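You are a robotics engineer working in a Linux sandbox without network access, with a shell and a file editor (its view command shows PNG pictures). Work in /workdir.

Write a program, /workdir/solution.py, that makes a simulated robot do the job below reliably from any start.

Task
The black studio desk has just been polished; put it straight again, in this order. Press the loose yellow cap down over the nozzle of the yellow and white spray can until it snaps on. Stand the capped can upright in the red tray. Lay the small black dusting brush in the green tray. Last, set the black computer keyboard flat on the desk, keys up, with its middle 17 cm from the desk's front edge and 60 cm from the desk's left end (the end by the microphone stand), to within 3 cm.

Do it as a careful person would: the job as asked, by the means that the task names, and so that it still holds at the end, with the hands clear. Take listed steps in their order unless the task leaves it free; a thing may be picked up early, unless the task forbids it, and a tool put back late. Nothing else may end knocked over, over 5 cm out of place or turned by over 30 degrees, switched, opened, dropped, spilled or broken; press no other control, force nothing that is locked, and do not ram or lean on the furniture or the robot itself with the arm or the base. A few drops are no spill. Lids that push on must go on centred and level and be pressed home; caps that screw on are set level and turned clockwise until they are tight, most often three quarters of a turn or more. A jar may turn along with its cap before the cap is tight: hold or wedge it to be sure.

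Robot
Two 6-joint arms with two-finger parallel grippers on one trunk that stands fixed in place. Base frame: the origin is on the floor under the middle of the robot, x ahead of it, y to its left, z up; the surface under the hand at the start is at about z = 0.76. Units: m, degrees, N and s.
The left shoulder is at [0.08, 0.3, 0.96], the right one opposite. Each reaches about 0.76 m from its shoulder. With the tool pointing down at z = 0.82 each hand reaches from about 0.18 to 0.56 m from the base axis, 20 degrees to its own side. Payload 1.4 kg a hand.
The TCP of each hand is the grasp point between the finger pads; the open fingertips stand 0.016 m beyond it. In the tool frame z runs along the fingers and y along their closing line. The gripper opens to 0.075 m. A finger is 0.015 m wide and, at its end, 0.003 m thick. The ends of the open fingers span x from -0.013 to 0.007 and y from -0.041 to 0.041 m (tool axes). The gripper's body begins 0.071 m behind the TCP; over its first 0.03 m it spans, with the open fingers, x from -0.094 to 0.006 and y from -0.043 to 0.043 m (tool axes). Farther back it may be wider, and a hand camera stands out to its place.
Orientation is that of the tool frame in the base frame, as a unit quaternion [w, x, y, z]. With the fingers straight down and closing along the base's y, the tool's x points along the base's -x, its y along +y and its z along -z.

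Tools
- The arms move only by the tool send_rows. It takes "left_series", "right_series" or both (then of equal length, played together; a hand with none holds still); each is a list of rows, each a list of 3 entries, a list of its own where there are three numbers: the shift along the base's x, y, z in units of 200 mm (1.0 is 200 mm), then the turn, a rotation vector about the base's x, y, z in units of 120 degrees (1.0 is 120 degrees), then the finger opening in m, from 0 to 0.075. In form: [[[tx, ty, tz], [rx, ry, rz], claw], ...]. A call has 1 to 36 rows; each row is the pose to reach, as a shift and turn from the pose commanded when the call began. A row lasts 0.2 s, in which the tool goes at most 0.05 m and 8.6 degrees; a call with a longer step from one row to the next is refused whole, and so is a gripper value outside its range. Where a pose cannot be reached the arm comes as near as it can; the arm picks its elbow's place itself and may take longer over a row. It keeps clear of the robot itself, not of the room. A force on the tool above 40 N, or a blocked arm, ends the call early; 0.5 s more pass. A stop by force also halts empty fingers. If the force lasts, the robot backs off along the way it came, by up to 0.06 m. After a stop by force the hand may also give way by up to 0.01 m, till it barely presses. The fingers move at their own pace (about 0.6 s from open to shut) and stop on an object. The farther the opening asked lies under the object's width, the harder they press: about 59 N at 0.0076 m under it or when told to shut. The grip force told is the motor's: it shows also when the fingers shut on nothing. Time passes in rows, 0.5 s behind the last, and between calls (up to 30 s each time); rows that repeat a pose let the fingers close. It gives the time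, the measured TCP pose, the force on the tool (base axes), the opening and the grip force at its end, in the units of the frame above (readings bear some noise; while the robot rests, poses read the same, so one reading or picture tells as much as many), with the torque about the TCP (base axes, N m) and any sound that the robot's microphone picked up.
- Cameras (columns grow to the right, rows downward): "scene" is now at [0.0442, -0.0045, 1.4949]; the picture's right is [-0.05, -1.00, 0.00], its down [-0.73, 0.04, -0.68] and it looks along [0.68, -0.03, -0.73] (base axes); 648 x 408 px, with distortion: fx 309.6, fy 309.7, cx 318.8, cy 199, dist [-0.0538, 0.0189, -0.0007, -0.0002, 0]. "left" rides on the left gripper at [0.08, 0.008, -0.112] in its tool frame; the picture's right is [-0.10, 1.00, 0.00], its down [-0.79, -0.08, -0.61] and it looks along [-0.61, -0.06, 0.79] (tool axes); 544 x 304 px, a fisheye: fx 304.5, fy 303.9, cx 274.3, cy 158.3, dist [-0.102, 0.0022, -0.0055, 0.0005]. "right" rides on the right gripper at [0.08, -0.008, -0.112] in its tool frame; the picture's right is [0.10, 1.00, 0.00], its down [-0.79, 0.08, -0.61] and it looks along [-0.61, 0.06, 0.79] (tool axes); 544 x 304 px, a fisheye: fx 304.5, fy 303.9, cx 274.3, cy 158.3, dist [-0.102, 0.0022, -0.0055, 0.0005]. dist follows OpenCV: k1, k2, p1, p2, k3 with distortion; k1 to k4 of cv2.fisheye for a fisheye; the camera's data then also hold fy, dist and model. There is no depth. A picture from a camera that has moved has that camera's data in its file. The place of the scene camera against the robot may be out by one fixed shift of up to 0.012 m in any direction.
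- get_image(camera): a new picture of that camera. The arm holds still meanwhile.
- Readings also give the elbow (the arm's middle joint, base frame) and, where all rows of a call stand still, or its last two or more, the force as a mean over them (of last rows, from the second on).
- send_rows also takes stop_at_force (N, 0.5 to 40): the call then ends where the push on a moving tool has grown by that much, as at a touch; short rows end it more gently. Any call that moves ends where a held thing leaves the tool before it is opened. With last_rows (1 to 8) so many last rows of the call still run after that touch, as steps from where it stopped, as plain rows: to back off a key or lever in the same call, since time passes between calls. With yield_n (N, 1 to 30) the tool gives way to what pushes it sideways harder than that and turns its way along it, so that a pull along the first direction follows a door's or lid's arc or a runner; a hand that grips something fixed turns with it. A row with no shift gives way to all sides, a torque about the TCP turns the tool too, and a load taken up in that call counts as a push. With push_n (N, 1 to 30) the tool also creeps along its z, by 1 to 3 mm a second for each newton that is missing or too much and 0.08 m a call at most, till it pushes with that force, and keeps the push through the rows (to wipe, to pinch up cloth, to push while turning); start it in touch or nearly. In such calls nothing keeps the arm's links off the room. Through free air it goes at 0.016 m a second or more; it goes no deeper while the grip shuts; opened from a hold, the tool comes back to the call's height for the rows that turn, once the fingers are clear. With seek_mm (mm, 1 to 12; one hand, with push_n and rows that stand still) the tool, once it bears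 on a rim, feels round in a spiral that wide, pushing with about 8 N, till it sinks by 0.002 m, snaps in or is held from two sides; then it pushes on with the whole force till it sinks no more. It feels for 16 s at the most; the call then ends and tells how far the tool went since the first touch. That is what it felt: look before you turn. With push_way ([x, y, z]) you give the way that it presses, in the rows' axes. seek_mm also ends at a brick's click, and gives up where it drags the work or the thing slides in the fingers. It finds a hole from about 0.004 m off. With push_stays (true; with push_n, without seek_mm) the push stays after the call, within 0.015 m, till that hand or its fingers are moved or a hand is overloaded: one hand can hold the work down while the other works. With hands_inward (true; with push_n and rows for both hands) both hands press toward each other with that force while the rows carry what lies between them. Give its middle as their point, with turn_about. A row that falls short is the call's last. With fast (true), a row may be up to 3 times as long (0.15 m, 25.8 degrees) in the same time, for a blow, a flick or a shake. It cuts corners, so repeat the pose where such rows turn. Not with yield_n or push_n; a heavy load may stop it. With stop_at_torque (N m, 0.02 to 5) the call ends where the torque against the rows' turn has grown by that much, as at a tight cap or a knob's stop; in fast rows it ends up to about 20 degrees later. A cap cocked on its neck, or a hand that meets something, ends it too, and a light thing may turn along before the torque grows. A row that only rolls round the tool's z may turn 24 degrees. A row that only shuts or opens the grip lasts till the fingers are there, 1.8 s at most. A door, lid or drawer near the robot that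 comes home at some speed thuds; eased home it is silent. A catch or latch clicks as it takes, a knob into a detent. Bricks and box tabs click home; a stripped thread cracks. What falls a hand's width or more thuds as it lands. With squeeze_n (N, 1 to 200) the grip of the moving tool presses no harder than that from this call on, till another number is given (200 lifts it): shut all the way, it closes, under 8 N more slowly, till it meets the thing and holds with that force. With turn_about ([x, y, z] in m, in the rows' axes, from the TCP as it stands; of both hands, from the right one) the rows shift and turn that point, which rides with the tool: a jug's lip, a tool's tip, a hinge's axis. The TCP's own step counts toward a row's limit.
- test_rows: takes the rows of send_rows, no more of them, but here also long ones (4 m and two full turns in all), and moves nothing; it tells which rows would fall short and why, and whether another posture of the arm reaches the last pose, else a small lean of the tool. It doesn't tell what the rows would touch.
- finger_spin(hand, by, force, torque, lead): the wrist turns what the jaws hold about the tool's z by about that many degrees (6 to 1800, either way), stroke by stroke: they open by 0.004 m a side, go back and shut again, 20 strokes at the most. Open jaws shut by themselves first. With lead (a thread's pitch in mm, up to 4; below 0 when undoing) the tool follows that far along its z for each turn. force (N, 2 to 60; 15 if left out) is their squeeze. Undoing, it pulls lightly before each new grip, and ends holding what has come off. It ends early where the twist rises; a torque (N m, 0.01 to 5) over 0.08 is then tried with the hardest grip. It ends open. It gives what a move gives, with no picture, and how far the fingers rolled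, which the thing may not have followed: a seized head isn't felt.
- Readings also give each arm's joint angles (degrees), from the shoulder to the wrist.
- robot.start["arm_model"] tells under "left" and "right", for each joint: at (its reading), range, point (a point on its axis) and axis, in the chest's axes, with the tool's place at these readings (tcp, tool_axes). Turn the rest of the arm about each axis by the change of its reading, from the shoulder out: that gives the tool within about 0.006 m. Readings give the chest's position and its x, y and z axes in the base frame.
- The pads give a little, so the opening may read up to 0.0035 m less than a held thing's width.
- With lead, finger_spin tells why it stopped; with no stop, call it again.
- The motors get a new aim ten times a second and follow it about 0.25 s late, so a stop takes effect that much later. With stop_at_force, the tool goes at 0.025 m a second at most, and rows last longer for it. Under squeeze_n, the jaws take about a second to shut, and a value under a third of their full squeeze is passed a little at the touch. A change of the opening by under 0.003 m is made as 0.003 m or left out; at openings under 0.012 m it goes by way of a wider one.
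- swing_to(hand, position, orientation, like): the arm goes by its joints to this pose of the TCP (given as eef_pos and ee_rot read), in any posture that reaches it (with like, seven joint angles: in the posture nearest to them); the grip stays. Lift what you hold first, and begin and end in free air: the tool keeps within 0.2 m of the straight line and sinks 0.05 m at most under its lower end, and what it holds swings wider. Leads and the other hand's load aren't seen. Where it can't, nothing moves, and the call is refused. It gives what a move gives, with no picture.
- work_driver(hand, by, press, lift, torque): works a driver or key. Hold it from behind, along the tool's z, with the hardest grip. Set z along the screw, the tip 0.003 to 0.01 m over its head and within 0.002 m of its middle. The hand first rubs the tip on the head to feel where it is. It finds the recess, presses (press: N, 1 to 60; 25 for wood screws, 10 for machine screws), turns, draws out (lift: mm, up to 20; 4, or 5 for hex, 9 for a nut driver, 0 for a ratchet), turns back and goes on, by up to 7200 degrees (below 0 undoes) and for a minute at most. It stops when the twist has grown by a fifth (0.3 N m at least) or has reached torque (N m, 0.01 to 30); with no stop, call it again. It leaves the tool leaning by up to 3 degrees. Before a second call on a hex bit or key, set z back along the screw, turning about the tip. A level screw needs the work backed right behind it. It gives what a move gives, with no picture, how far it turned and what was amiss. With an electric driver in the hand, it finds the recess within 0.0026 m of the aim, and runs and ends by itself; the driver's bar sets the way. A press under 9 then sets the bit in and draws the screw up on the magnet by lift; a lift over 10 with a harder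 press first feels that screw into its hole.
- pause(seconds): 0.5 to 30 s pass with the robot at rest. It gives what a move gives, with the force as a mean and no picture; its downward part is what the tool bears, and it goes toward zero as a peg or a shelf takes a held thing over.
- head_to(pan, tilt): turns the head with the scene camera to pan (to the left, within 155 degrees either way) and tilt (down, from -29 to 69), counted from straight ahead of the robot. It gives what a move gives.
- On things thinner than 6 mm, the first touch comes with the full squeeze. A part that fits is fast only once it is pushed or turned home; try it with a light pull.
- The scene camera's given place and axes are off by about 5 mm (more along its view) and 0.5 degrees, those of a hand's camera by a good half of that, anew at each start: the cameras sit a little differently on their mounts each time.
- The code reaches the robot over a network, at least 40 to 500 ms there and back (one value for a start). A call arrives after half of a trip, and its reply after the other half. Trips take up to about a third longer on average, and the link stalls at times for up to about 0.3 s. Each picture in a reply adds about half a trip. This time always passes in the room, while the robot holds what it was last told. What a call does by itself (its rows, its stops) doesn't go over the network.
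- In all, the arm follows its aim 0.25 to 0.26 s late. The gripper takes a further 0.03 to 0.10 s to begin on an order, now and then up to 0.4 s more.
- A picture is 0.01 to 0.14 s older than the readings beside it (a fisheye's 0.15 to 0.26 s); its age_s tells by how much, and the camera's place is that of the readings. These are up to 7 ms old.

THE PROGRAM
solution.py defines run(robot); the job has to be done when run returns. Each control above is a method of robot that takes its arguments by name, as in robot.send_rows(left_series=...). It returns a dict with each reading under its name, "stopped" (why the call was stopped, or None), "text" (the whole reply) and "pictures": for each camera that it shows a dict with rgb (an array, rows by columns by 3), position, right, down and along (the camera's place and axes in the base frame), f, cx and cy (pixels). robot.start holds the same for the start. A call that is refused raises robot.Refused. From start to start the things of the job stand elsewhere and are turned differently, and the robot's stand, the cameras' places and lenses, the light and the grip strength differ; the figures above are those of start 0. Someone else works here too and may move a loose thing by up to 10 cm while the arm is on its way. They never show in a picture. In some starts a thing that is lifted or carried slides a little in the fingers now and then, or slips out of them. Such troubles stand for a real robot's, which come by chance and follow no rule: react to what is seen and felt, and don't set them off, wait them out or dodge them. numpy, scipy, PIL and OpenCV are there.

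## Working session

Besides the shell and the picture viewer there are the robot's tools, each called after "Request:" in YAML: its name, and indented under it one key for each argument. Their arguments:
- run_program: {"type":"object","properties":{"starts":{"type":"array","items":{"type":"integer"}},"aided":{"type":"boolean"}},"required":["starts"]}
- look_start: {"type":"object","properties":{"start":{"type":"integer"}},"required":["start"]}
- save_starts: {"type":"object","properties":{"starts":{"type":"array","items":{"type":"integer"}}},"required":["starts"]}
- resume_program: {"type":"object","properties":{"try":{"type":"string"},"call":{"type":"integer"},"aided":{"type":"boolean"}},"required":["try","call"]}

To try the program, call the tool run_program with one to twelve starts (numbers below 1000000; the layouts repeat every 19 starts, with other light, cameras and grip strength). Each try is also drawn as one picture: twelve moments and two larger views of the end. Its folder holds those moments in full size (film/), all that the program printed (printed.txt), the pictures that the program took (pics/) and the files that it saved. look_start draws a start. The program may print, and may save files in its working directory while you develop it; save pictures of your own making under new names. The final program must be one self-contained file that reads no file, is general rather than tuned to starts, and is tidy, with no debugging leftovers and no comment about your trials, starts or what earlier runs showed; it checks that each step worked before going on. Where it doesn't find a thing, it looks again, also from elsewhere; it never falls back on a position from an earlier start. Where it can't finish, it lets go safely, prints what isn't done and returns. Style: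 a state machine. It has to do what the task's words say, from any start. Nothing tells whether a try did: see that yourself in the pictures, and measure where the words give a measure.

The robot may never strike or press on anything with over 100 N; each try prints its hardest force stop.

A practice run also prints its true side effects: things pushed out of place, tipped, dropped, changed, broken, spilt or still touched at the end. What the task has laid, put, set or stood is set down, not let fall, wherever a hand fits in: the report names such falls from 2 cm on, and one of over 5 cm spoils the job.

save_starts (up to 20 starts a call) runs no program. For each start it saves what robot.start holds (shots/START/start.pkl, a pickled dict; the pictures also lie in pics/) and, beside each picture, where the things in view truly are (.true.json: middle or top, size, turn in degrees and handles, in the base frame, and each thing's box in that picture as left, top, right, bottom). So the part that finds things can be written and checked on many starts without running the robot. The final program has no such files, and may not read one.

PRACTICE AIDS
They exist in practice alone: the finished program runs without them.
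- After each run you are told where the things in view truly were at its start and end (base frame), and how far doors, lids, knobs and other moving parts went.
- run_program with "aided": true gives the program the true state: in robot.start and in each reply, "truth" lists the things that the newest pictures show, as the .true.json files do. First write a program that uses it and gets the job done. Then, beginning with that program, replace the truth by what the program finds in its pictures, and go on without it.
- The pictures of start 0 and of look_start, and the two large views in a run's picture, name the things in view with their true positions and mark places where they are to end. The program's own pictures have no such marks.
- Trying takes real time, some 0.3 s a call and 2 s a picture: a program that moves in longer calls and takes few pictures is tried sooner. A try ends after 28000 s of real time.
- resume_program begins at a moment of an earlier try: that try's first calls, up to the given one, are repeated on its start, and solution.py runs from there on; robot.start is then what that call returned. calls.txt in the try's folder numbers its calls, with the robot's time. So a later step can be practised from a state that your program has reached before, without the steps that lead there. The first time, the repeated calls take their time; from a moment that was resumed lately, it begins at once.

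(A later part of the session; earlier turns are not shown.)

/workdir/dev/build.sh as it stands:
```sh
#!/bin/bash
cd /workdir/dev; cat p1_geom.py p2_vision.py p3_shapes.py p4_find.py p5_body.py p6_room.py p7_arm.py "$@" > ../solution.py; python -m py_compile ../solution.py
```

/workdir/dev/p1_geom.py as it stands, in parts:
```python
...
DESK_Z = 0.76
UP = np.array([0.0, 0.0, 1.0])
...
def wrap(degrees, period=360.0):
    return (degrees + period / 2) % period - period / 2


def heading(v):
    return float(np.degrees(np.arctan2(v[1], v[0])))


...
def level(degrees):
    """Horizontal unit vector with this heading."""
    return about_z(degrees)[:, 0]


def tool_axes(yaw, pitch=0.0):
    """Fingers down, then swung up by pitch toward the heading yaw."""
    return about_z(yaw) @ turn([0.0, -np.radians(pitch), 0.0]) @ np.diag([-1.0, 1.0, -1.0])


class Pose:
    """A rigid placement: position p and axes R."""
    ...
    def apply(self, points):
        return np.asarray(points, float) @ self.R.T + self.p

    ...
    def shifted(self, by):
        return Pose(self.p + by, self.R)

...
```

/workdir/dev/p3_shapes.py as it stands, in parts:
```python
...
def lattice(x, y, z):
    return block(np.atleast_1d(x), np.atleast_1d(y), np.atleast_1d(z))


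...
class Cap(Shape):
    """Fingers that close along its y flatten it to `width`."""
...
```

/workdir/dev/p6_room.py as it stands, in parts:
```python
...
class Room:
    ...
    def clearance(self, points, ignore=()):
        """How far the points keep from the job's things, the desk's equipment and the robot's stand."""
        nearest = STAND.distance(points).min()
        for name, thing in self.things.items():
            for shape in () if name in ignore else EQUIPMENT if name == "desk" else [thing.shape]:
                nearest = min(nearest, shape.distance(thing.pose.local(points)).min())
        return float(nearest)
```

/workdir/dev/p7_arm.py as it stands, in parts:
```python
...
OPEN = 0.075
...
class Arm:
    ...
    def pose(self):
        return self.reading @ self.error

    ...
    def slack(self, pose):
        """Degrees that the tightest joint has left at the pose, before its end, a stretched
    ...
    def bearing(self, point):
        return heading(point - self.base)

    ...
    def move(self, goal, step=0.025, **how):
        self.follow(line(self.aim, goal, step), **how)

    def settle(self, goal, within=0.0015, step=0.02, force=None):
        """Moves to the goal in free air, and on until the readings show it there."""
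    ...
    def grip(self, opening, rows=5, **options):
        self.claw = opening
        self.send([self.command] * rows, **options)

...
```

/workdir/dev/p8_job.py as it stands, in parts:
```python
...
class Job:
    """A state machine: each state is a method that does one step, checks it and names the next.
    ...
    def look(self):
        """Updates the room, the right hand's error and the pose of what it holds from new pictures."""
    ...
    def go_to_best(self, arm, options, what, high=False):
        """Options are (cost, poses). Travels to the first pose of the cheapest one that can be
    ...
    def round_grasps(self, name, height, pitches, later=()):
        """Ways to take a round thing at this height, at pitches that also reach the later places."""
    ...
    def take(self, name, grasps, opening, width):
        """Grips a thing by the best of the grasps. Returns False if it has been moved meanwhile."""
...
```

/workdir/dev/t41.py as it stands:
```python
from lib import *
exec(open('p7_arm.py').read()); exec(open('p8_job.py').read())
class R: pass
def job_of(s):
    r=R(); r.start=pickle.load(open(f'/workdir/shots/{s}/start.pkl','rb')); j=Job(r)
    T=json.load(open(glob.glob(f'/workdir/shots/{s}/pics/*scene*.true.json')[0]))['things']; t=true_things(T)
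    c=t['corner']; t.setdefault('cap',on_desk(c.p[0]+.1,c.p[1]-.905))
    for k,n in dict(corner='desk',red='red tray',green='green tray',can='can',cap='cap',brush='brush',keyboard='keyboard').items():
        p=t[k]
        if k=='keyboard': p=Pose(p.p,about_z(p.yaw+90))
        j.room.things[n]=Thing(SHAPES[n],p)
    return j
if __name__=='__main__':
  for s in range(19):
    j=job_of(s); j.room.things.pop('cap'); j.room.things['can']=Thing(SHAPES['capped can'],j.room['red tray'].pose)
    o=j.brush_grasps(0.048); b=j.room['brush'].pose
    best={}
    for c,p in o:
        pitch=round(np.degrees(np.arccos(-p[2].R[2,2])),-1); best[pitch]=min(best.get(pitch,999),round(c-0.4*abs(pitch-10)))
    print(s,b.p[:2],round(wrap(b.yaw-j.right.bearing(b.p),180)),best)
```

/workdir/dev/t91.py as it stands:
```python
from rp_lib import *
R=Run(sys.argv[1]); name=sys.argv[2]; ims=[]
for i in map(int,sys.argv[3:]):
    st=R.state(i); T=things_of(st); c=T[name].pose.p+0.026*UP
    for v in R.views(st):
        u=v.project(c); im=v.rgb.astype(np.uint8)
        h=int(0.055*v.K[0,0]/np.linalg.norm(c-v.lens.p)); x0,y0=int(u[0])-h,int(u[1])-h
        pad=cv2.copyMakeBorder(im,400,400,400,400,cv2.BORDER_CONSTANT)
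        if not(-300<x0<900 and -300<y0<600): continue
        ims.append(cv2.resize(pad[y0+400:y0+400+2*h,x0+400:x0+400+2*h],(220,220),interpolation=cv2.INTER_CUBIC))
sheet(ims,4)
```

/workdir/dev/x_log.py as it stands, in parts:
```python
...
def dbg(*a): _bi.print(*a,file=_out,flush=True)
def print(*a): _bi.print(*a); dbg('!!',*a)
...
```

View /workdir/pics/a.png

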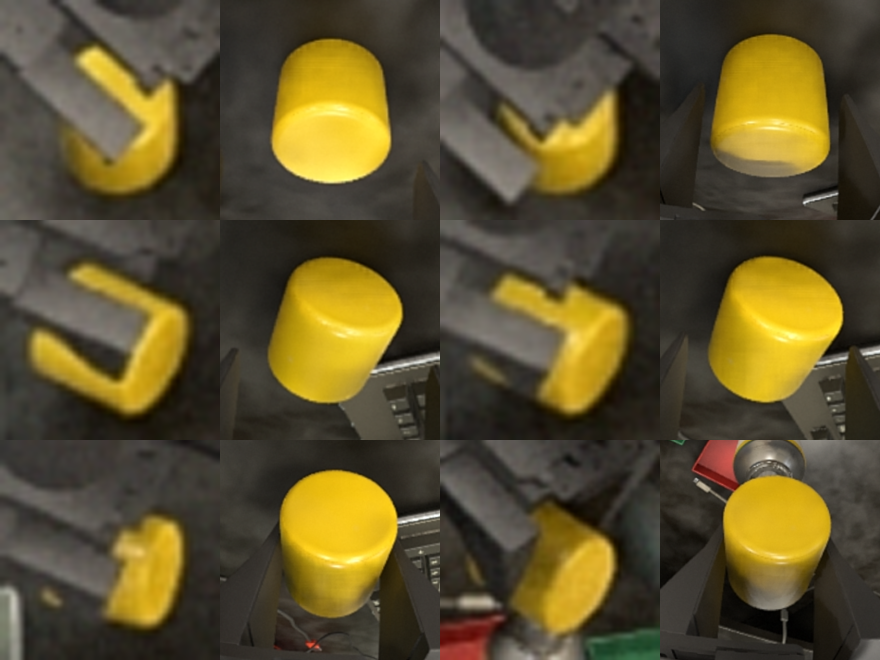

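```bash
cd /workdir/dev && cat > t92.py <<'E'
from t41 import *
j=job_of(0); arm=j.right
print(arm.kinematics.range.tolist(), arm.base)
for n in ('cap','can','brush','red tray','green tray'): j.room.things.pop(n)
for z in (0.032,0.10):
  print('z',z)
  for r in (0.28,0.34,0.40,0.46,0.52,0.58):
    p=arm.base+r*level(25)+(DESK_Z+z)*UP; row=''
    for off in range(-150,181,30):
        ok=[th for th in range(-60,100,5) if (g:=Pose(p,tool_axes(25+off,th))) and arm.slack(g)>3 and j.clearance(arm,g,opening=OPEN)>0.013]
        row+=f' {off}:[{min(ok)},{max(ok)}]' if ok else ''
    print(r,row)
E
timeout 550 python t92.py; cat /workdir/runs/03[359]_start*/log.txt | grep -E '^ +[0-9]+ r ' | grep -v ' F ' | awk '{s=$0; sub(/.*miss \[ */,"",s); split(s,a," +"); z=a[3]+0; b=int(z/2)*2; h[b]++} END{for(k=-30;k<=20;k+=2) if(h[k]) printf "%d:%d ",k,h[k]; print ""}'
```

```text
[[-148.0, 173.0], [-88.0, 118.0], [2.0, 175.0], [-88.0, 88.0], [2.0, 178.0], [-118.0, 118.0]] [ 0.06   -0.2997  0.    ]
z 0.032
0.28  -120:[-40,5] -90:[-40,45] -60:[-40,30] -30:[-40,20] 0:[-40,25] 30:[-40,50] 60:[-40,55] 90:[-40,45] 120:[-35,5]
0.34  -120:[-40,0] -90:[-40,50] -60:[-40,55] -30:[-30,55] 0:[-25,55] 30:[-30,55] 60:[-40,55] 90:[-40,50] 120:[-40,0]
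0.4  -120:[-40,0] -90:[-40,50] -60:[-30,55] -30:[-20,55] 0:[-15,55] 30:[-20,55] 60:[-35,55] 90:[-40,50] 120:[-40,0]
0.46  -120:[-40,-5] -90:[-40,55] -60:[-15,55] -30:[-5,55] 0:[-5,55] 30:[-5,55] 60:[-15,55] 90:[-40,55] 120:[-40,-5]
0.52  -120:[-40,-5] -90:[-20,35] -60:[10,55] -30:[10,55] 0:[10,55] 30:[10,55] 60:[10,55] 90:[-20,35] 120:[-40,-5]
0.58  -120:[-40,-20] -60:[35,55] -30:[25,55] 0:[25,55] 30:[25,55] 60:[55,55] 120:[-40,-20]
z 0.1
0.28  -120:[-60,5] -90:[-60,45] -60:[-50,80] -30:[-35,40] 0:[-30,45] 30:[-35,60] 60:[-50,80] 90:[-60,45] 120:[-55,5]
0.34  -120:[-60,0] -90:[-60,50] -60:[-35,85] -30:[-25,75] 0:[-20,60] 30:[-25,75] 60:[-35,85] 90:[-60,50] 120:[-60,0]
0.4  -120:[-60,0] -90:[-60,50] -60:[-25,85] -30:[-15,80] 0:[-10,75] 30:[-15,80] 60:[-25,85] 90:[-60,50] 120:[-60,0]
0.46  -120:[-60,-5] -90:[-50,50] -60:[-10,85] -30:[0,85] 0:[0,80] 30:[0,85] 60:[-10,85] 90:[-50,50] 120:[-60,-5]
0.52  -120:[-60,-5] -60:[15,85] -30:[15,85] 0:[15,85] 30:[15,85] 60:[15,85] 120:[-60,-5]
0.58  -120:[-55,-25] -60:[45,85] -30:[30,85] 0:[30,85] 30:[30,85] 60:[55,85] 120:[-55,-25]
-24:1 -22:1 -20:1 -12:3 -10:3 -8:16 -6:15 -4:30 -2:142 0:1152 2:150 4:18 6:7 8:2 10:9 12:14 14:5 18:1 
```

```bash
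cd /workdir/dev && cat > x_cap.py <<'E'


Cap.enough=0.25
_tc=Job.take_cap
def _take(self):
    self.visits['fetch_can']=4
    n=self.n=getattr(self,'n',0)+1; self.visits['take_cap']=0
    if n>6: return 'finish'
    arm,room=self.right,self.room
    rng=self.rng=getattr(self,'rng',None) or np.random.default_rng(int(arm.base[1]*-1e6+room['can'].pose.p[1]*-1e4))
    g=self.round_grasps('cap',0.03,(45,50))
    want=getattr(self,'want',None)
    if want is not None: g=[(c+abs(wrap(heading(-p[2].R[:,0])-want,180)),p) for c,p in g]
    if not self.take('cap',g,OPEN,Cap.pinched): return 'survey'
    arm.move(arm.aim.shifted(0.05*UP),0.012); self.look()
    opts=[]
    for spot in room['desk'].pose.apply(lattice(np.arange(0.09,0.16,0.03),np.arange(-1.14,-0.85,0.03),0)):
        for off in range(-90,91,30):
            q=Pose(spot+0.034*UP,tool_axes(arm.bearing(spot)+off,-30))
            ps=[q.shifted(0.05*UP),q,q@Pose([0,0,-0.05])]
            if min(arm.slack(p) for p in ps)>3 and self.clearance(arm,q,opening=OPEN,over_desk=False)>0.03: opts.append((rng.random()+0.006*abs(off),ps))
    _,ps=self.go_to_best(arm,opts,'spot')
    arm.settle(ps[1],0.004); self.want=heading(-ps[1].R[:,0])
    self.hold=None; room.things.pop('cap'); arm.grip(OPEN,5); arm.move(ps[2]); arm.move(ps[2].shifted(0.04*UP))
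    dbg('TUMBLED',n,self.want)
    return 'survey'
Job.take_cap=_take
E
./build.sh p8_job.py x_log.py x_dbg.py x_cap.py
```

```text
(no output)
```

Request:
run_program:
  starts: [0,9]

```text
start 0: the program ran to its end; ended at 193 s after 137 calls; force stops 0; side effects: none; picture: runs/040_start0/film.png
truly, at the start (base frame, m): furniture polish can middle [0.547, -0.022, 0.857], turned 81.0 degrees; reject tray top [0.53, -0.13, 0.763], turned -90.0 degrees; dusting brush middle [0.413, -0.145, 0.777], turned -149.0 degrees; tested tray top [0.48, -0.25, 0.763], turned 0.0 degrees; computer keyboard middle [0.418, 0.46, 0.768], turned -91.0 degrees; studio desk middle [0.71, -0.522, 0.384], turned -90.0 degrees; keypad five key middle [0.406, 0.297, 0.784], slid to -0.0 (shut 0.0, open 0.004); keypad two key middle [0.387, 0.297, 0.784], slid to -0.0 (shut 0.0, open 0.004); keypad six key middle [0.405, 0.278, 0.784], slid to -0.0 (shut 0.0, open 0.004); keypad four key middle [0.406, 0.315, 0.784], slid to -0.0 (shut 0.0, open 0.004); keypad three key middle [0.387, 0.278, 0.784], slid to -0.0 (shut 0.0, open 0.004); keypad one key middle [0.387, 0.315, 0.784], slid to -0.0 (shut 0.0, open 0.004); keypad eight key middle [0.424, 0.296, 0.784], slid to -0.0 (shut 0.0, open 0.004); keypad zero key middle [0.368, 0.306, 0.784], slid to -0.0 (shut 0.0, open 0.004); keypad nine key middle [0.424, 0.278, 0.784], slid to -0.0 (shut 0.0, open 0.004); keypad seven key middle [0.425, 0.315, 0.784], slid to -0.0 (shut 0.0, open 0.004)
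truly, at the end (base frame, m): furniture polish can middle [0.547, -0.022, 0.857], turned 81.0 degrees; reject tray top [0.53, -0.13, 0.763], turned -90.0 degrees; dusting brush middle [0.413, -0.145, 0.777], turned -149.0 degrees; tested tray top [0.48, -0.25, 0.763], turned 0.0 degrees; computer keyboard middle [0.418, 0.46, 0.768], turned -91.0 degrees; studio desk middle [0.71, -0.522, 0.384], turned -90.0 degrees; microfiber cloth middle [0.418, -0.452, 0.763], its own corners [[0.308, -0.359, 0.763], [0.324, -0.556, 0.763], [0.521, -0.541, 0.766], [0.506, -0.345, 0.763]], 100% lying open; metronome weight middle [0.56, -0.525, 0.902], slid to 0.04 (shut 0.0, open 0.075); metronome rod middle [0.56, -0.525, 0.877], turned to 0.0 degrees (shut 0.0, open 22.0); metronome middle [0.599, -0.525, 0.86], turned -90.0 degrees; tested tray middle [0.48, -0.25, 0.772], turned 0.0 degrees; space bar middle [0.372, 0.542, 0.784], slid to -0.0 (shut 0.0, open 0.004); alt key middle [0.373, 0.613, 0.784], slid to -0.0 (shut 0.0, open 0.004); right alt key middle [0.371, 0.472, 0.784], slid to -0.0 (shut 0.0, open 0.004); system key middle [0.373, 0.636, 0.784], slid to -0.0 (shut 0.0, open 0.004); function key middle [0.37, 0.449, 0.784], slid to -0.0 (shut 0.0, open 0.004)
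truly, parts that move: keypad five key slides from 0 (shut) to 4 (open) mm: -0 at the start, -0 to -0 on the way, -0 at the end; keypad two key slides from 0 (shut) to 4 (open) mm: -0 at the start, -0 to -0 on the way, -0 at the end; keypad six key slides from 0 (shut) to 4 (open) mm: -0 at the start, -0 to -0 on the way, -0 at the end; keypad four key slides from 0 (shut) to 4 (open) mm: -0 at the start, -0 to -0 on the way, -0 at the end; keypad three key slides from 0 (shut) to 4 (open) mm: -0 at the start, -0 to -0 on the way, -0 at the end; keypad one key slides from 0 (shut) to 4 (open) mm: -0 at the start, -0 to -0 on the way, -0 at the end; keypad eight key slides from 0 (shut) to 4 (open) mm: -0 at the start, -0 to -0 on the way, -0 at the end; keypad zero key slides from 0 (shut) to 4 (open) mm: -0 at the start, -0 to -0 on the way, -0 at the end
take_cap: the cap is not where it should be
take_cap: the cap is not where it should be
take_cap: the cap is not where it should be
take_cap: the cap is not where it should be
take_cap: the cap is not where it should be
Not done: cap not pressed on; can not in the red tray; brush not in the green tray; keyboard not in its place

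start 9: the program ran to its end; ended at 209 s after 108 calls; force stops 0; side effects: none; picture: runs/040_start9/film.png
truly, at the start (base frame, m): furniture polish can middle [0.554, -0.055, 0.857], turned 60.0 degrees; reject tray top [0.53, -0.18, 0.763], turned -90.0 degrees; dusting brush middle [0.404, -0.182, 0.777], turned -52.0 degrees; tested tray top [0.48, -0.3, 0.763], turned 0.0 degrees; computer keyboard middle [0.367, 0.354, 0.768], turned -91.0 degrees; studio desk middle [0.71, -0.572, 0.384], turned -90.0 degrees; backspace key middle [0.394, 0.302, 0.784], slid to -0.0 (shut 0.0, open 0.004); f eleven key middle [0.418, 0.311, 0.784], slid to -0.0 (shut 0.0, open 0.004); backslash key middle [0.375, 0.298, 0.784], slid to -0.0 (shut 0.0, open 0.004); f twelve key middle [0.418, 0.293, 0.784], slid to -0.0 (shut 0.0, open 0.004); equals key middle [0.394, 0.33, 0.784], slid to -0.0 (shut 0.0, open 0.004); close bracket key middle [0.375, 0.321, 0.784], slid to -0.0 (shut 0.0, open 0.004); f ten key middle [0.419, 0.33, 0.784], slid to -0.0 (shut 0.0, open 0.004); insert key middle [0.393, 0.269, 0.784], slid to -0.0 (shut 0.0, open 0.004); print key middle [0.418, 0.269, 0.784], slid to -0.0 (shut 0.0, open 0.004); enter key middle [0.356, 0.305, 0.784], slid to -0.0 (shut 0.0, open 0.004)
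truly, at the end (base frame, m): furniture polish can middle [0.554, -0.055, 0.857], turned 60.0 degrees; reject tray top [0.53, -0.18, 0.763], turned -90.0 degrees; dusting brush middle [0.404, -0.182, 0.777], turned -52.0 degrees; tested tray top [0.48, -0.3, 0.763], turned 0.0 degrees; computer keyboard middle [0.367, 0.354, 0.768], turned -91.0 degrees; studio desk middle [0.71, -0.572, 0.384], turned -90.0 degrees; microfiber cloth middle [0.418, -0.502, 0.763], its own corners [[0.308, -0.409, 0.763], [0.324, -0.606, 0.763], [0.521, -0.591, 0.766], [0.506, -0.395, 0.763]], 100% lying open; metronome weight middle [0.56, -0.575, 0.902], slid to 0.04 (shut 0.0, open 0.075); metronome rod middle [0.56, -0.575, 0.877], turned to 0.0 degrees (shut 0.0, open 22.0); tested tray middle [0.48, -0.3, 0.772], turned 0.0 degrees; control key middle [0.322, 0.553, 0.784], slid to -0.0 (shut 0.0, open 0.004); system key middle [0.322, 0.53, 0.784], slid to -0.0 (shut 0.0, open 0.004); alt key middle [0.322, 0.507, 0.784], slid to -0.0 (shut 0.0, open 0.004); metronome middle [0.599, -0.575, 0.86], turned -90.0 degrees; shift key middle [0.341, 0.544, 0.784], slid to -0.0 (shut 0.0, open 0.004); z key middle [0.34, 0.513, 0.784], slid to -0.0 (shut 0.0, open 0.004)
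truly, parts that move: backspace key slides from 0 (shut) to 4 (open) mm: -0 at the start, -0 to -0 on the way, -0 at the end; f eleven key slides from 0 (shut) to 4 (open) mm: -0 at the start, -0 to -0 on the way, -0 at the end; backslash key slides from 0 (shut) to 4 (open) mm: -0 at the start, -0 to -0 on the way, -0 at the end; f twelve key slides from 0 (shut) to 4 (open) mm: -0 at the start, -0 to -0 on the way, -0 at the end; equals key slides from 0 (shut) to 4 (open) mm: -0 at the start, -0 to -0 on the way, -0 at the end; close bracket key slides from 0 (shut) to 4 (open) mm: -0 at the start, -0 to -0 on the way, -0 at the end; f ten key slides from 0 (shut) to 4 (open) mm: -0 at the start, -0 to -0 on the way, -0 at the end; insert key slides from 0 (shut) to 4 (open) mm: -0 at the start, -0 to -0 on the way, -0 at the end
take_cap: the cap is not where it should be
take_cap: the cap is not where it should be
take_cap: the cap is not where it should be
take_cap: the cap is not where it should be
take_cap: the cap is not where it should be
Not done: cap not pressed on; can not in the red tray; brush not in the green tray; keyboard not in its place
```

```bash
cd /workdir/dev && for s in 0 9; do grep -E '^==|!!|TUMB|   S |   L |\*\*' /workdir/runs/040_start$s/log.txt | sed -E "s/.*('cap': \([^)]*\)).*/S \1/; s/ t [0-9.]+//; s/   L ([0-9]+) .*(cap[?!]? \[[^]]*\] [0-9./]+).*/L\1 \2/" | cut -c1-80 | tr '\n' '|' | sed 's/== //g' | cut -c1-1100; echo; done; python t91.py 040_start0 cap $(grep '   L' /workdir/runs/040_start0/log.txt | awk '{print $2}' | sed -n '2p;5,9p')
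```

```text
survey 3|L15 cap [405  -3 760] 1.0/1.0|S 'cap': (405, -3, 174)|L20 cap [405  -3 760] 0.0/1.0|L25 cap [405  -3 760] 0.0/0.9|L28 cap [405  -3 760] 0.0/0.9|L32 cap [402  -5 807] 0.0/1.0|TUMBLED 1 125.19427339398668|survey 43|S 'cap': (391, -81, 173)|L57 cap [392 -81 760] 0.0/0.3|L60 cap [392 -81 760] 0.0/0.3|L63 cap! [392 -81 760] 0.0/0.2|!! take_cap: the cap is not where it should be|back_off 65|survey 65|S 'cap': (378, -92, 174)|L75 cap [379 -92 760] 0.0/0.3|L79 cap! [379 -92 760] 0.0/0.2|!! take_cap: the cap is not where it should be|back_off 81|survey 81|S 'cap': (379, -90, 173)|L91 cap! [379 -89 760] 0.0/0.1|!! take_cap: the cap is not where it should be|back_off 93|survey 93|S 'cap': (377, -92, 174)|L103 cap [377 -92 760] 0.6/0.2|L107 cap [377 -92 760] 0.6/0.3|L110 cap? [377 -92 760] 0.0/0.1|!! take_cap: the cap is not where it should be|back_off 112|survey 112|S 'cap': (378, -85, 173)|L122 cap [379 -85 760] 0.7/0.0|L126 cap [380 -85 760] 0.4/0.3|L130 cap? [380 -85 760] 0.0/0.0|!! take_cap: the cap is not where it should be|back_off 132|survey 132|S 'cap': (383, -84, 174)|finish 1

survey 3|L15 cap [404 -51 760] 1.0/1.0|S 'cap': (404, -51, 168)|L20 cap [404 -51 760] 0.9/1.0|L24 cap [404 -50 760] 0.0/1.0|L27 cap [404 -50 760] 0.0/0.9|L31 cap [399 -51 806] 0.0/1.0|TUMBLED 1 127.90416325546529|survey 38|S 'cap': (405, -53, 169)|L53 cap! [407 -52 760] 0.0/0.2|!! take_cap: the cap is not where it should be|back_off 55|survey 55|S 'cap': (404, -54, 168)|L65 cap! [404 -54 760] 0.0/0.2|!! take_cap: the cap is not where it should be|back_off 67|survey 67|S 'cap': (403, -54, 168)|L77 cap! [404 -54 760] 0.0/0.1|!! take_cap: the cap is not where it should be|back_off 79|survey 79|S 'cap': (403, -54, 168)|L89 cap! [403 -55 760] 0.0/0.1|!! take_cap: the cap is not where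 it should be|back_off 91|survey 91|S 'cap': (403, -54, 168)|L101 cap! [403 -53 760] 0.0/0.0|!! take_cap: the cap is not where it should be|back_off 103|survey 103|S 'cap': (403, -54, 168)|finish 109|!! Not done: cap not pressed on; can not in the red tray; brush not in the green|
```

View /workdir/pics/a.png

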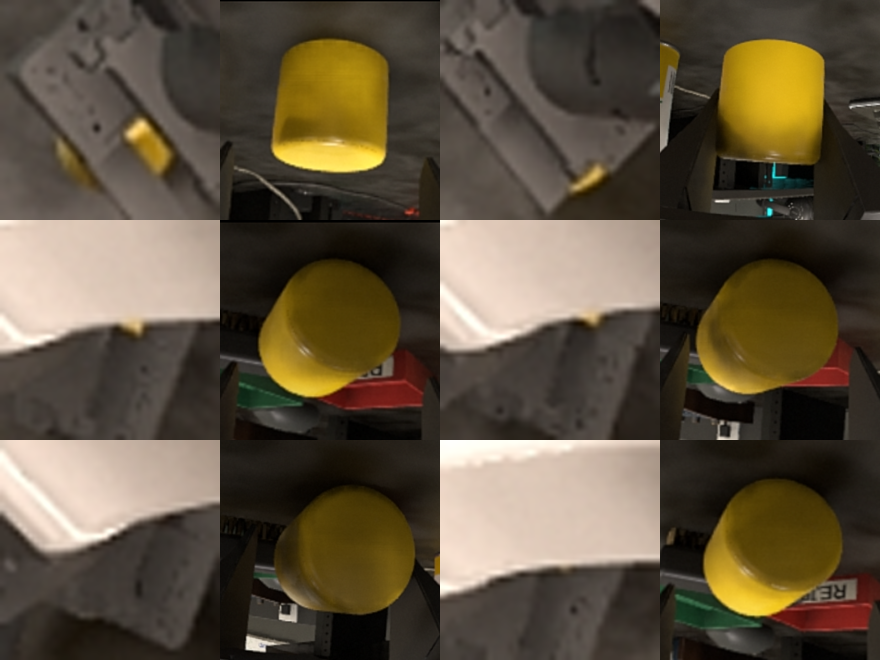

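```bash
cd /workdir/dev && ./build.sh p8_job.py && wc -l ../solution.py && ls && wc -l p*.py
```

```text
2062 ../solution.py
bak33
bak34
bak35
bak39
base.py
bl.py
brush_looks.pkl
build.sh
e1.py
e10.py
e2.py
e3.py
e4.py
e5.py
e6.py
e7.py
e8.py
e9.py
e_tmp.py
ed.py
lib.py
mont.py
mv.py
old_p7c.py
old_p8.py
old_p8b.py
old_p8c.py
p1_geom.py
p2_vision.py
p3_shapes.py
p4_find.py
p5_body.py
p6_room.py
p7_arm.py
p8_job.py
rp.py
rp_lib.py
show.sh
sm.sh
t1.py
t10.py
t11.py
t12.py
t13.py
t14.py
t15.py
t16.py
t17.py
t18.py
t19.py
t2.py
t20.py
t21.py
t22.py
t23.py
t24.py
t3.py
t30.py
t31.py
t32.py
t33.py
t34.py
t35.py
t36.py
t37.py
t4.py
t40.py
t41.py
t42.py
t43.py
t44.py
t45.py
t46.py
t47.py
t48.py
t49.py
t5.py
t50.py
t51.py
t52.py
t53.py
t54.py
t55.py
t56.py
t57.py
t58.py
t59.py
t6.py
t60.py
t61.py
t62.py
t63.py
t64.py
t65.py
t66.py
t67.py
t68.py
t69.py
t7.py
t70.py
t71.py
t72.py
t73.py
t74.py
t75.py
t76.py
t77.py
t78.py
t79.py
t8.py
t80.py
t81.py
t82.py
t83.py
t84.py
t85.py
t86.py
t87.py
t88.py
t89.py
t9.py
t90.py
t91.py
t92.py
x_arm.py
x_cap.py
x_dbg.py
x_kb.py
x_log.py
x_roll.py
x_tmp.py
   173 p1_geom.py
   336 p2_vision.py
   267 p3_shapes.py
    60 p4_find.py
    37 p5_body.py
   134 p6_room.py
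   277 p7_arm.py
   778 p8_job.py
  2062 total
```

```bash
cd /workdir/dev && cat p8_job.py | sed -n 1,420p
```

```text
# ---------------------------------------------------------------- the job

KEYBOARD_GOAL = np.array([0.17, -0.60, 0.0])  # in the desk's frame
KEYBOARD_WITHIN = (0.018, 0.025)  # at first, and when more pushes do not better it
TOWARD_TRAYS, TOWARD_CORNER = (-10, 55), (38, 52)  # the head's pan and tilt
SQUEEZE, PRESSING_SQUEEZE = 25, 45  # N
MOST_PRESS, MOST_PUSH = 38, 20  # N
MOST_STRAIN = 21  # degrees
PRESS_RADIUS = 0.45  # farther from its base than this, the arm gives way before it presses hard enough
BRUSH_GRIP, BRUSH_PLAY = 0.024, 0.02  # how high it is gripped, and how much wider than it the fingers open
TIP_HEIGHT = 0.005  # of the fingertips above the desk when they push
RUN_UP = 0.028  # from where they begin to the keyboard
MOST_ASKEW = 0.2  # radians by which pushes may turn it
CAN_WEIGHT = 2.0  # N, roughly
SHAPES = {"can": Can(), "capped can": CappedCan(), "cap": Cap(), "brush": UprightBrush(), "tufts": Tufts(),
          "keyboard": Keyboard(),
          "red tray": Tray(0.092, 0.072, "red"), "green tray": Tray(0.112, 0.072, "green"), "desk": Desk()}
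TRAYS = ("red tray", "green tray")

Stroke = collections.namedtuple("Stroke", "start way length slope")


def pushing_postures(way):
    """Poses of the shut hand, with its fingertips at the origin, in which they alone would meet a
    low thing that lies along `way`. Each comes with its cost and with how steeply to bear down."""
    points, postures = hand_skin(0.0), []
    for facing, back, lean in itertools.product(range(0, 360, 30), (25, 15, 6, -4, -14), range(-40, 41, 10)):
        tilt = turn(np.radians(lean) * way) @ turn(-np.radians(back) * np.cross(UP, way))
        axes = tilt @ tool_axes(heading(way) + facing)
        ahead, height = points @ axes.T @ way, points @ axes[2]
        tip = height.min()
        height = height - tip
        front = ahead[height < 0.004].max()
        overhang = np.degrees(np.arctan2(ahead - front, height)[(height > 0.004) & (height < 0.04)].max())
        if overhang < 22 and height[points[:, 2] < -0.06].min() > 0.035:
            cost = max(overhang + 5, 0) + 0.1 * abs(lean) + 0.1 * abs(back)
            postures.append((cost, Pose(-front * way - tip * UP, axes), 0.12 if overhang > 3 else 0.08))
    return sorted(postures, key=lambda posture: posture[0])


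class Hold:
    """What the right hand holds: its pose in the tool's frame, its width, and where it stood before."""

    def __init__(self, name, pose, width, taken_from):
        self.name, self.pose, self.width, self.taken_from = name, pose, width, taken_from
        self.setbacks = 0


class Job:
    """A state machine: each state is a method that does one step, checks it and names the next.
    A step that fails leads by way of `back_off` to `survey`, which sees what is left to do."""

    def __init__(self, robot):
        self.link = Link(robot)
        self.right, self.left = Arm(self.link, "right"), Arm(self.link, "left")
        self.head = Head(self.link, (self.right, self.left))
        self.room = Room()
        self.hold = None
        self.chosen, self.failed = [], []
        self.press_radius, self.tip_trim, self.keyboard_is_heavy = PRESS_RADIUS, 0.0, False
        self.visits = collections.Counter()
        self.undone = ["cap not pressed on", "can not in the red tray", "brush not in the green tray",
                       "keyboard not in its place"]

    def run(self):
        state = "clear_view"
        while state != "end":
            self.visits[state] += 1
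            if self.visits[state] > {"survey": 40, "back_off": 20, "shift_keyboard": 12}.get(state, 8):
                state = "give_up"
            self.chosen = []
            try:
                state = getattr(self, state)()
            except Trouble as trouble:
                print(f"{state}: {trouble}")
                self.failed += self.chosen
                state = "end" if state == "give_up" else "back_off"
        print("Not done: " + "; ".join(self.undone) if self.undone else "The desk is put straight.")

    # ------------------------------------------------------------ looking

    @property
    def held(self):
        return self.hold.name if self.hold else None

    def look(self):
        """Updates the room, the right hand's error and the pose of what it holds from new pictures."""
        arm, room = self.right, self.room
        scene, hand = views = self.head.view(TOWARD_TRAYS), arm.view()
        if self.hold:
            room[self.held].pose = hand.pose @ self.hold.pose
            if self.held == "cap":
                room["cap"].shape = Cap(Cap.propped if self.cap_is_propped() else Cap.pinched)
            if not self.cap_is_propped():
                room.follow_slide(self.held, hand)
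        if not arm.usual_error:
            room.line_up(hand)
        room.refine(views, room.small, self.held, loose=0.0015 if arm.usual_error else 0.02)
        if arm.usual_error or sum(room[name].in_sight(hand) * room[name].support(hand) for name in room.small) > 0.4:
            arm.learn(hand)
            self.head.learn(scene)
        if self.hold and room.shows(self.held, views):
            self.hold.pose = hand.pose.inv() @ room[self.held].pose
        elif self.hold:
            room[self.held].pose = hand.pose @ self.hold.pose
        return views

    def cap_is_propped(self):
        """Whether the held cap is over the can's collar, where the fingers no longer flatten it."""
        taken_from_can = self.hold.taken_from.p[2] > DESK_Z + 0.1
        return self.held == "cap" and self.right.width - self.hold.width > (-0.002 if taken_from_can else 0.002)

    def see(self, *names):
        """Makes sure that these things, and what is held, are in place, and that no other has gone."""
        if self.hold and not self.holds():
            raise Trouble(f"the {self.held} has slipped out")
        views = self.look()
        if self.hold and self.room[self.held].shape.is_round:
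            names += (self.held,)
        for name in self.room.small:
            if self.room.lacks(name, views) or (name in names and not self.room.shows(name, views)):
                raise Trouble(f"the {name} is not where it should be")

    def find_desk(self):
        """Finds the desk's corner and the keyboard, and measures them in one picture. The desk
        is sought again once the keyboard is known, which may jut out and pass for its edge."""
        room, corner = self.room, (on_desk(0.32, 0.85), (0.17, 0.22), 4.0)
        for direction in (TOWARD_CORNER, (48, 48), (28, 55)):
            views = [self.head.view(direction)]
            if (room.find("desk", SHAPES["desk"], views, *corner)
                    and room.find("keyboard", SHAPES["keyboard"], views, room["desk"].pose @ Pose([0.17, -0.55, 0]),
                                  (0.18, 0.3), 50.0)
                    and room.find("desk", SHAPES["desk"], views, *corner)):
                room.refine(views, ["desk", "keyboard"], loose=0.02)
                return

    def tie_corner_view(self):
        """Fits the view of the desk's corner to the small things, whose places the hand has seen."""
        view = self.head.view(TOWARD_CORNER)
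        self.room.line_up(view)
        self.room.refine([view], self.room.small, loose=0.0005)
        self.head.learn(view)

    def find_things(self, views):
        """Searches for the small things that are not yet known; returns whether all are."""
        room = self.room
        area = room["desk"].pose @ Pose([0.18, -1.03, 0]), (0.165, 0.32)
        if "can" not in room:
            room.find("can", SHAPES["capped can"], views, *area)
            if "can" not in room or self.cap_likeness(views) < 0.8:
                room.find("can", SHAPES["can"], views, *area)
        if "cap" not in room and not self.cap_is_on():
            room.find("cap", SHAPES["cap"], views, *area)
        for name in TRAYS:
            if name not in room:
                room.find_tray(name, SHAPES[name], views, *area)
        if not self.brush_is_plain():
            self.find_brush(views)
        if self.held != "can" and self.spare_in("red tray", "can") > -0.008:
            room["can"].pose.p[2] = DESK_Z + Tray.floor
        return (all(name in room for name in ("can", *TRAYS)) and ("cap" in room or self.cap_is_on())
                and self.brush_is_plain())

    def find_brush(self, views):
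        """Searches the green tray, and then the desk, where the best match of all looks counts."""
        room = self.room
        matches = [room["brush"]] if "brush" in room else []
        tray = room["green tray"].pose.shifted(Tray.floor * UP) if "green tray" in room else None
        if tray and room.find("brush", SHAPES["brush"], views, tray, 0.024, 32.0):
            room["brush"].merit = 1.0
            return
        area = room["desk"].pose @ Pose([0.145, -1.03, 0]), (0.14, 0.32)
        matches += [room.match("brush", SHAPES[kind], views, *area) for kind in ("brush", "tufts")]
        room.keep("brush", *matches)

    def brush_is_plain(self):
        """Whether its match is better than shadows and streaks on the desk can give."""
        return "brush" in self.room and self.room["brush"].merit > 0.87

    def cap_likeness(self, views):
        top = self.room["can"].pose.p + Can.seat * UP
        return max(search(view, SHAPES["cap"], view.free, top, 0.009, []).merit for view in views)

    def cap_is_on(self):
        return "can" in self.room and isinstance(self.room["can"].shape, CappedCan)

    def spare_in(self, tray, name):
        """How far a thing keeps inside a tray's walls; negative if it is not inside."""
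        if tray not in self.room or name not in self.room:
            return -1.0
        tray, thing = self.room[tray], self.room[name]
        solid = thing.shape.solid
        return tray.shape.spare(tray.pose.local(thing.pose.apply(solid[solid[:, 2] < 0.01])))

    def keyboard_off(self):
        """The way from the keyboard's middle to its place."""
        return (self.room["desk"].pose.apply(KEYBOARD_GOAL) - self.room["keyboard"].pose.p) * [1, 1, 0]

    # ------------------------------------------------------------ planning and moving

    def clearance(self, arm, pose, ignore=(), opening=None, over_desk=True):
        """How far the hand, and what it holds, keep from other things at this pose."""
        points = hand_skin(max(arm.claw, round(arm.width, 2)) if opening is None else opening)
        if self.hold and arm is self.right:
            points = np.vstack([points, self.hold.pose.apply(self.room[self.held].shape.skin)])
            ignore = (self.held, *ignore)
        points = np.vstack([pose.apply(points), arm.wrist(pose).apply(WRIST_SKIN)])
        return min(self.room.clearance(points, ignore), points[:, 2].min() - DESK_Z + 0.01 if over_desk else 1.0)

    def has_room(self, arm, poses, slack, margin, working_on, opening=None):
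        """Whether the hand reaches the poses with this slack, and keeps this margin from other things."""
        return all(arm.slack(pose) > slack for pose in poses) and all(
            self.clearance(arm, pose, (working_on,), opening) > margin for pose in poses)

    def route(self, arm, goal, high=False):
        """A way from the hand's aim to the goal that keeps clear of everything, or None.
        The ways tried are the direct one, and then ever higher ones, some drawn toward the base."""
        start, level_only = arm.aim, self.held and arm is self.right
        ends = [(pose.p, self.clearance(arm, pose)) for pose in (start, goal)]

        def is_clear(pose):
            margin = min(0.02, *(there + 0.2 * np.linalg.norm(pose.p - end) for end, there in ends))
            return self.clearance(arm, pose) > margin - 0.002 and arm.slack(pose) > 0

        low = itertools.product(max(start.p[2], goal.p[2]) + np.array([0, 0.03, 0.07]), (0, 0.09))
        ways = [] if high else [(None, 0), *low]
        for z, drawn_in in ways + [(1.01, 0), (1.03, 0.1), (1.05, 0.3), (0.97, 0), (0.93, 0), (0.89, 0)]:
            a, b = (arm.raised(pose, z, drawn_in) if z else pose for pose in (start, goal))
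            path = line(a, b, 0.03) if level_only else arm.sweep(a, b)
            if path and z:
                path = line(start, a, 0.03) + path + line(b, goal, 0.03)
            if path and all(map(is_clear, path)):
                return path
        return None

    def go_to_best(self, arm, options, what, high=False):
        """Options are (cost, poses). Travels to the first pose of the cheapest one that can be
        reached and followed, and returns that option. What has gone wrong before comes last."""
        def rank(option):
            return sum(np.linalg.norm(option[1][0].minus(pose) * [1, 1, 1, 0.1, 0.1, 0.1]) < 0.015
                       for pose in self.failed), option[0]

        for option in sorted(options, key=rank)[:20]:
            path = self.route(arm, option[1][0], high)
            if path and arm.can_follow(path + option[1][1:]):
                self.chosen = [option[1][0]]
                arm.follow(path)
                return option
        raise Trouble(f"no clear way to {what}")

    def step_clear(self, arm):
        """A short step to where the hand has most room."""
        least, options = min(self.clearance(arm, arm.aim), 0.01) - 0.003, []
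        for way, rise in itertools.product(range(0, 360, 45), (0.2, 1.0)):
            path = line(arm.aim, arm.aim.shifted(0.04 * unit(level(way) + rise * UP)), 0.012)
            room = np.array([self.clearance(arm, pose) for pose in path])
            if room.min() > least and arm.slack(path[-1]) > 0:
                options.append((-(room / np.arange(1, len(path) + 1)).sum(), path))
        for _, path in sorted(options, key=lambda option: option[0]):
            if arm.can_follow(path):
                arm.follow(path)
                return

    def park(self, arm):
        """Takes a hand over everything to its own side, out of the scene camera's way."""
        if arm is self.left:
            goals = [arm.polar(90, 0.26, 1.0)]
        elif self.hold:
            z = DESK_Z + 0.27 - self.room[self.held].shape.height
            goals = [self.carrying(arm.polar(bearing, radius, z).p, bearing)
                     for radius in (0.3, 0.36, 0.42) for bearing in (-30, -45, -60)]
        else:
            goals = [arm.polar(-30, 0.3, 1.0)]
        for _ in range(4):
            if min(np.linalg.norm(goal.p - arm.pose.p) for goal in goals) < 0.03:
                return
            try:
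                self.go_to_best(arm, [(0, [goal]) for goal in goals if arm.slack(goal) > 2], "the side", high=True)
            except Trouble:
                self.step_clear(arm)
        raise Trouble("no clear way to the side")

    def carrying(self, p, yaw):
        """The tool's pose that puts the held thing, level, at this place."""
        return Pose(p, about_z(yaw)) @ self.hold.pose.inv()

    def close_on(self, name, width):
        """Shuts the right hand on a thing, which then lies midway between the fingers."""
        arm = self.right
        arm.grip(0.0, 7, squeeze_n=SQUEEZE)
        if abs(arm.width - width) > 0.007:
            raise Trouble(f"the fingers did not shut on the {name}")
        thing, tool = self.room[name], arm.pose
        place = Pose(thing.pose.p, about_z(heading(np.cross(tool.R[:, 1], UP))))
        self.hold = Hold(name, tool.inv() @ place, arm.width, place)
        self.hold.pose.p[1] -= self.hold.pose.apply((thing.shape.height - 0.015) * UP)[1]

    def holds(self):
        return self.hold is not None and abs(self.right.width - self.hold.width) < 0.008

    def set_down(self, place):
        """Lowers the held thing till something bears it; returns how far above the place it stays."""
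        arm, goal = self.right, self.carrying(place.p, place.yaw)
        drift = arm.drift
        for pose in line(arm.aim, goal.shifted(0.002 * UP), 0.005):
            arm.move(pose, free=pose.p[2] > goal.p[2] + 0.011 and arm.missed[2] > -0.003)
            if arm.missed[2] < -0.008:
                arm.aim, arm.drift = arm.pose, drift
                break
        else:
            arm.move(goal.shifted(-0.002 * UP), 0.004, force=-3 * UP, free=False)
        return arm.pose.p[2] - goal.p[2]

    def release(self, opening=OPEN):
        """Opens the right hand and draws it off along its fingers."""
        arm = self.right
        if self.hold:
            rest = arm.pose @ self.hold.pose
            self.room[self.held].pose, self.hold = Pose(rest.p, about_z(rest.yaw)), None
        arm.move(arm.pose, force=(0, 0, 0), free=False)
        arm.grip(opening, 4)
        ways = [arm.aim @ Pose([0, 0, -back]) for back in (0.06, 0.05, 0.04, 0.03)]
        away = next((pose for pose in ways if arm.slack(pose) > 0), arm.raised(arm.aim, arm.aim.p[2] + 0.05))
        arm.move(away, 0.015)

    # ------------------------------------------------------------ states

    def clear_view(self):
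        for arm in (self.right, self.left):
            arm.move(arm.polar(0, 0.3, 0.96))
        return "survey"

    def survey(self):
        """With the arms aside, finds everything afresh and picks the first step that is left."""
        room, arm = self.room, self.right
        self.park(self.right)
        self.park(self.left)
        room.forget()
        if self.hold:
            room.things[self.held] = Thing(room.earlier[self.held].shape, arm.pose @ self.hold.pose)
        self.find_desk()
        view = self.head.view(TOWARD_TRAYS)
        complete = self.find_things([view])
        room.refine([view], [name for name in room.small if name != self.held], loose=0.02)
        if self.held == "can":
            return "stand_can" if self.cap_is_on() else "put_down"
        if self.hold:
            return "bring_cap" if self.held == "cap" else "lay_brush"
        if arm.usual_error and TOWARD_CORNER not in self.head.errors:
            self.tie_corner_view()
            self.find_desk()
        for bearing in (28, 5, 48):
            if complete and arm.usual_error:
                break
            arm.grip(OPEN, 1)
            self.go_to_best(arm, [(0, [arm.polar(bearing, 0.28, 1.02, 12)])], "a look at the desk")
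            complete = self.find_things(self.look())
        self.link.heard_snap = self.link.heard_snap and (self.cap_is_on() or "can" not in room)
        within = KEYBOARD_WITHIN[self.visits["shift_keyboard"] > 4]
        steps = [("take_cap", "cap not pressed on", self.link.heard_snap),
                 ("take_can", "can not in the red tray", self.spare_in("red tray", "can") > -0.008),
                 ("take_brush", "brush not in the green tray", self.spare_in("green tray", "brush") > -0.004),
                 ("shift_keyboard", "keyboard not in its place",
                  "keyboard" in room and np.linalg.norm(self.keyboard_off()) < within)]
        self.undone = [text for _, text, done in steps if not done]
        return next((state for state, _, done in steps if not done), "finish")

    def round_grasps(self, name, height, pitches, later=()):
        """Ways to take a round thing at this height, at pitches that also reach the later places."""
        arm, point, options = self.right, self.room[name].pose.p + height * UP, []
        for pitch in pitches:
            slack = min([arm.slack(Pose(p + 0.02 * level(arm.bearing(p)), tool_axes(arm.bearing(p), pitch)))
                         for p in later], default=20)
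            for off in range(-70, 71, 10) if slack > 4 else ():
                grasp = Pose(point, tool_axes(arm.bearing(point) + off, pitch))
                poses = [grasp @ Pose([0, 0, -back]) for back in (0.065, 0.03, 0.0)] + [grasp.shifted(0.045 * UP)]
                room = min(self.clearance(arm, pose, (name,), OPEN) for pose in poses)
                if room > 0.004 and min(arm.slack(pose) for pose in poses[::2]) > 4:
                    cost = pitch + 0.15 * abs(off) + 2 * max(8 - slack, 0) + 1500 * max(0.025 - room, 0)
                    options.append((cost, poses))
        return options

    def grasps_by_cap(self, name):
        later = [self.room["red tray"].pose.p + 0.245 * UP, self.room["can"].pose.p + 0.245 * UP]
        return self.round_grasps(name, self.room[name].shape.height - 0.022, range(20, 51, 5), later)

    def approach(self, name, poses):
        """From the first of the poses, brings the open hand to the third, following the thing as
        the hand's camera shows it. Returns False if it is not about where it was planned for."""
        arm, planned = self.right, self.room[name].pose
        for pose in poses[1:3]:
            self.see(name)
            now = self.room[name].pose
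            turned = 0.0 if self.room[name].shape.is_round else wrap(now.yaw - planned.yaw, 180)
            if np.linalg.norm(now.p - planned.p) > 0.015 or abs(turned) > 10:
                return False
            goal = Pose(now.p, about_z(turned)) @ pose.shifted(-planned.p)
            aside = goal @ Pose([0, 0, goal.local(arm.aim.p)[2]])
            if np.linalg.norm(aside.p - arm.pose.p) > 0.004:
                arm.move(aside)
            arm.settle(goal, 0.0025, 0.012)
        self.see(name)
        return np.linalg.norm(self.room[name].pose.p - now.p) < 0.006

    def take(self, name, grasps, opening, width):
        """Grips a thing by the best of the grasps. Returns False if it has been moved meanwhile."""
        arm = self.right
        arm.grip(opening, 2)
        _, poses = self.go_to_best(arm, grasps, f"the {name}")
        try:
            arrived = self.approach(name, poses)
        except Trouble:
            arm.move(poses[0])
            raise
        if not arrived:
            arm.move(poses[0])
            return False
        self.close_on(name, width)
```

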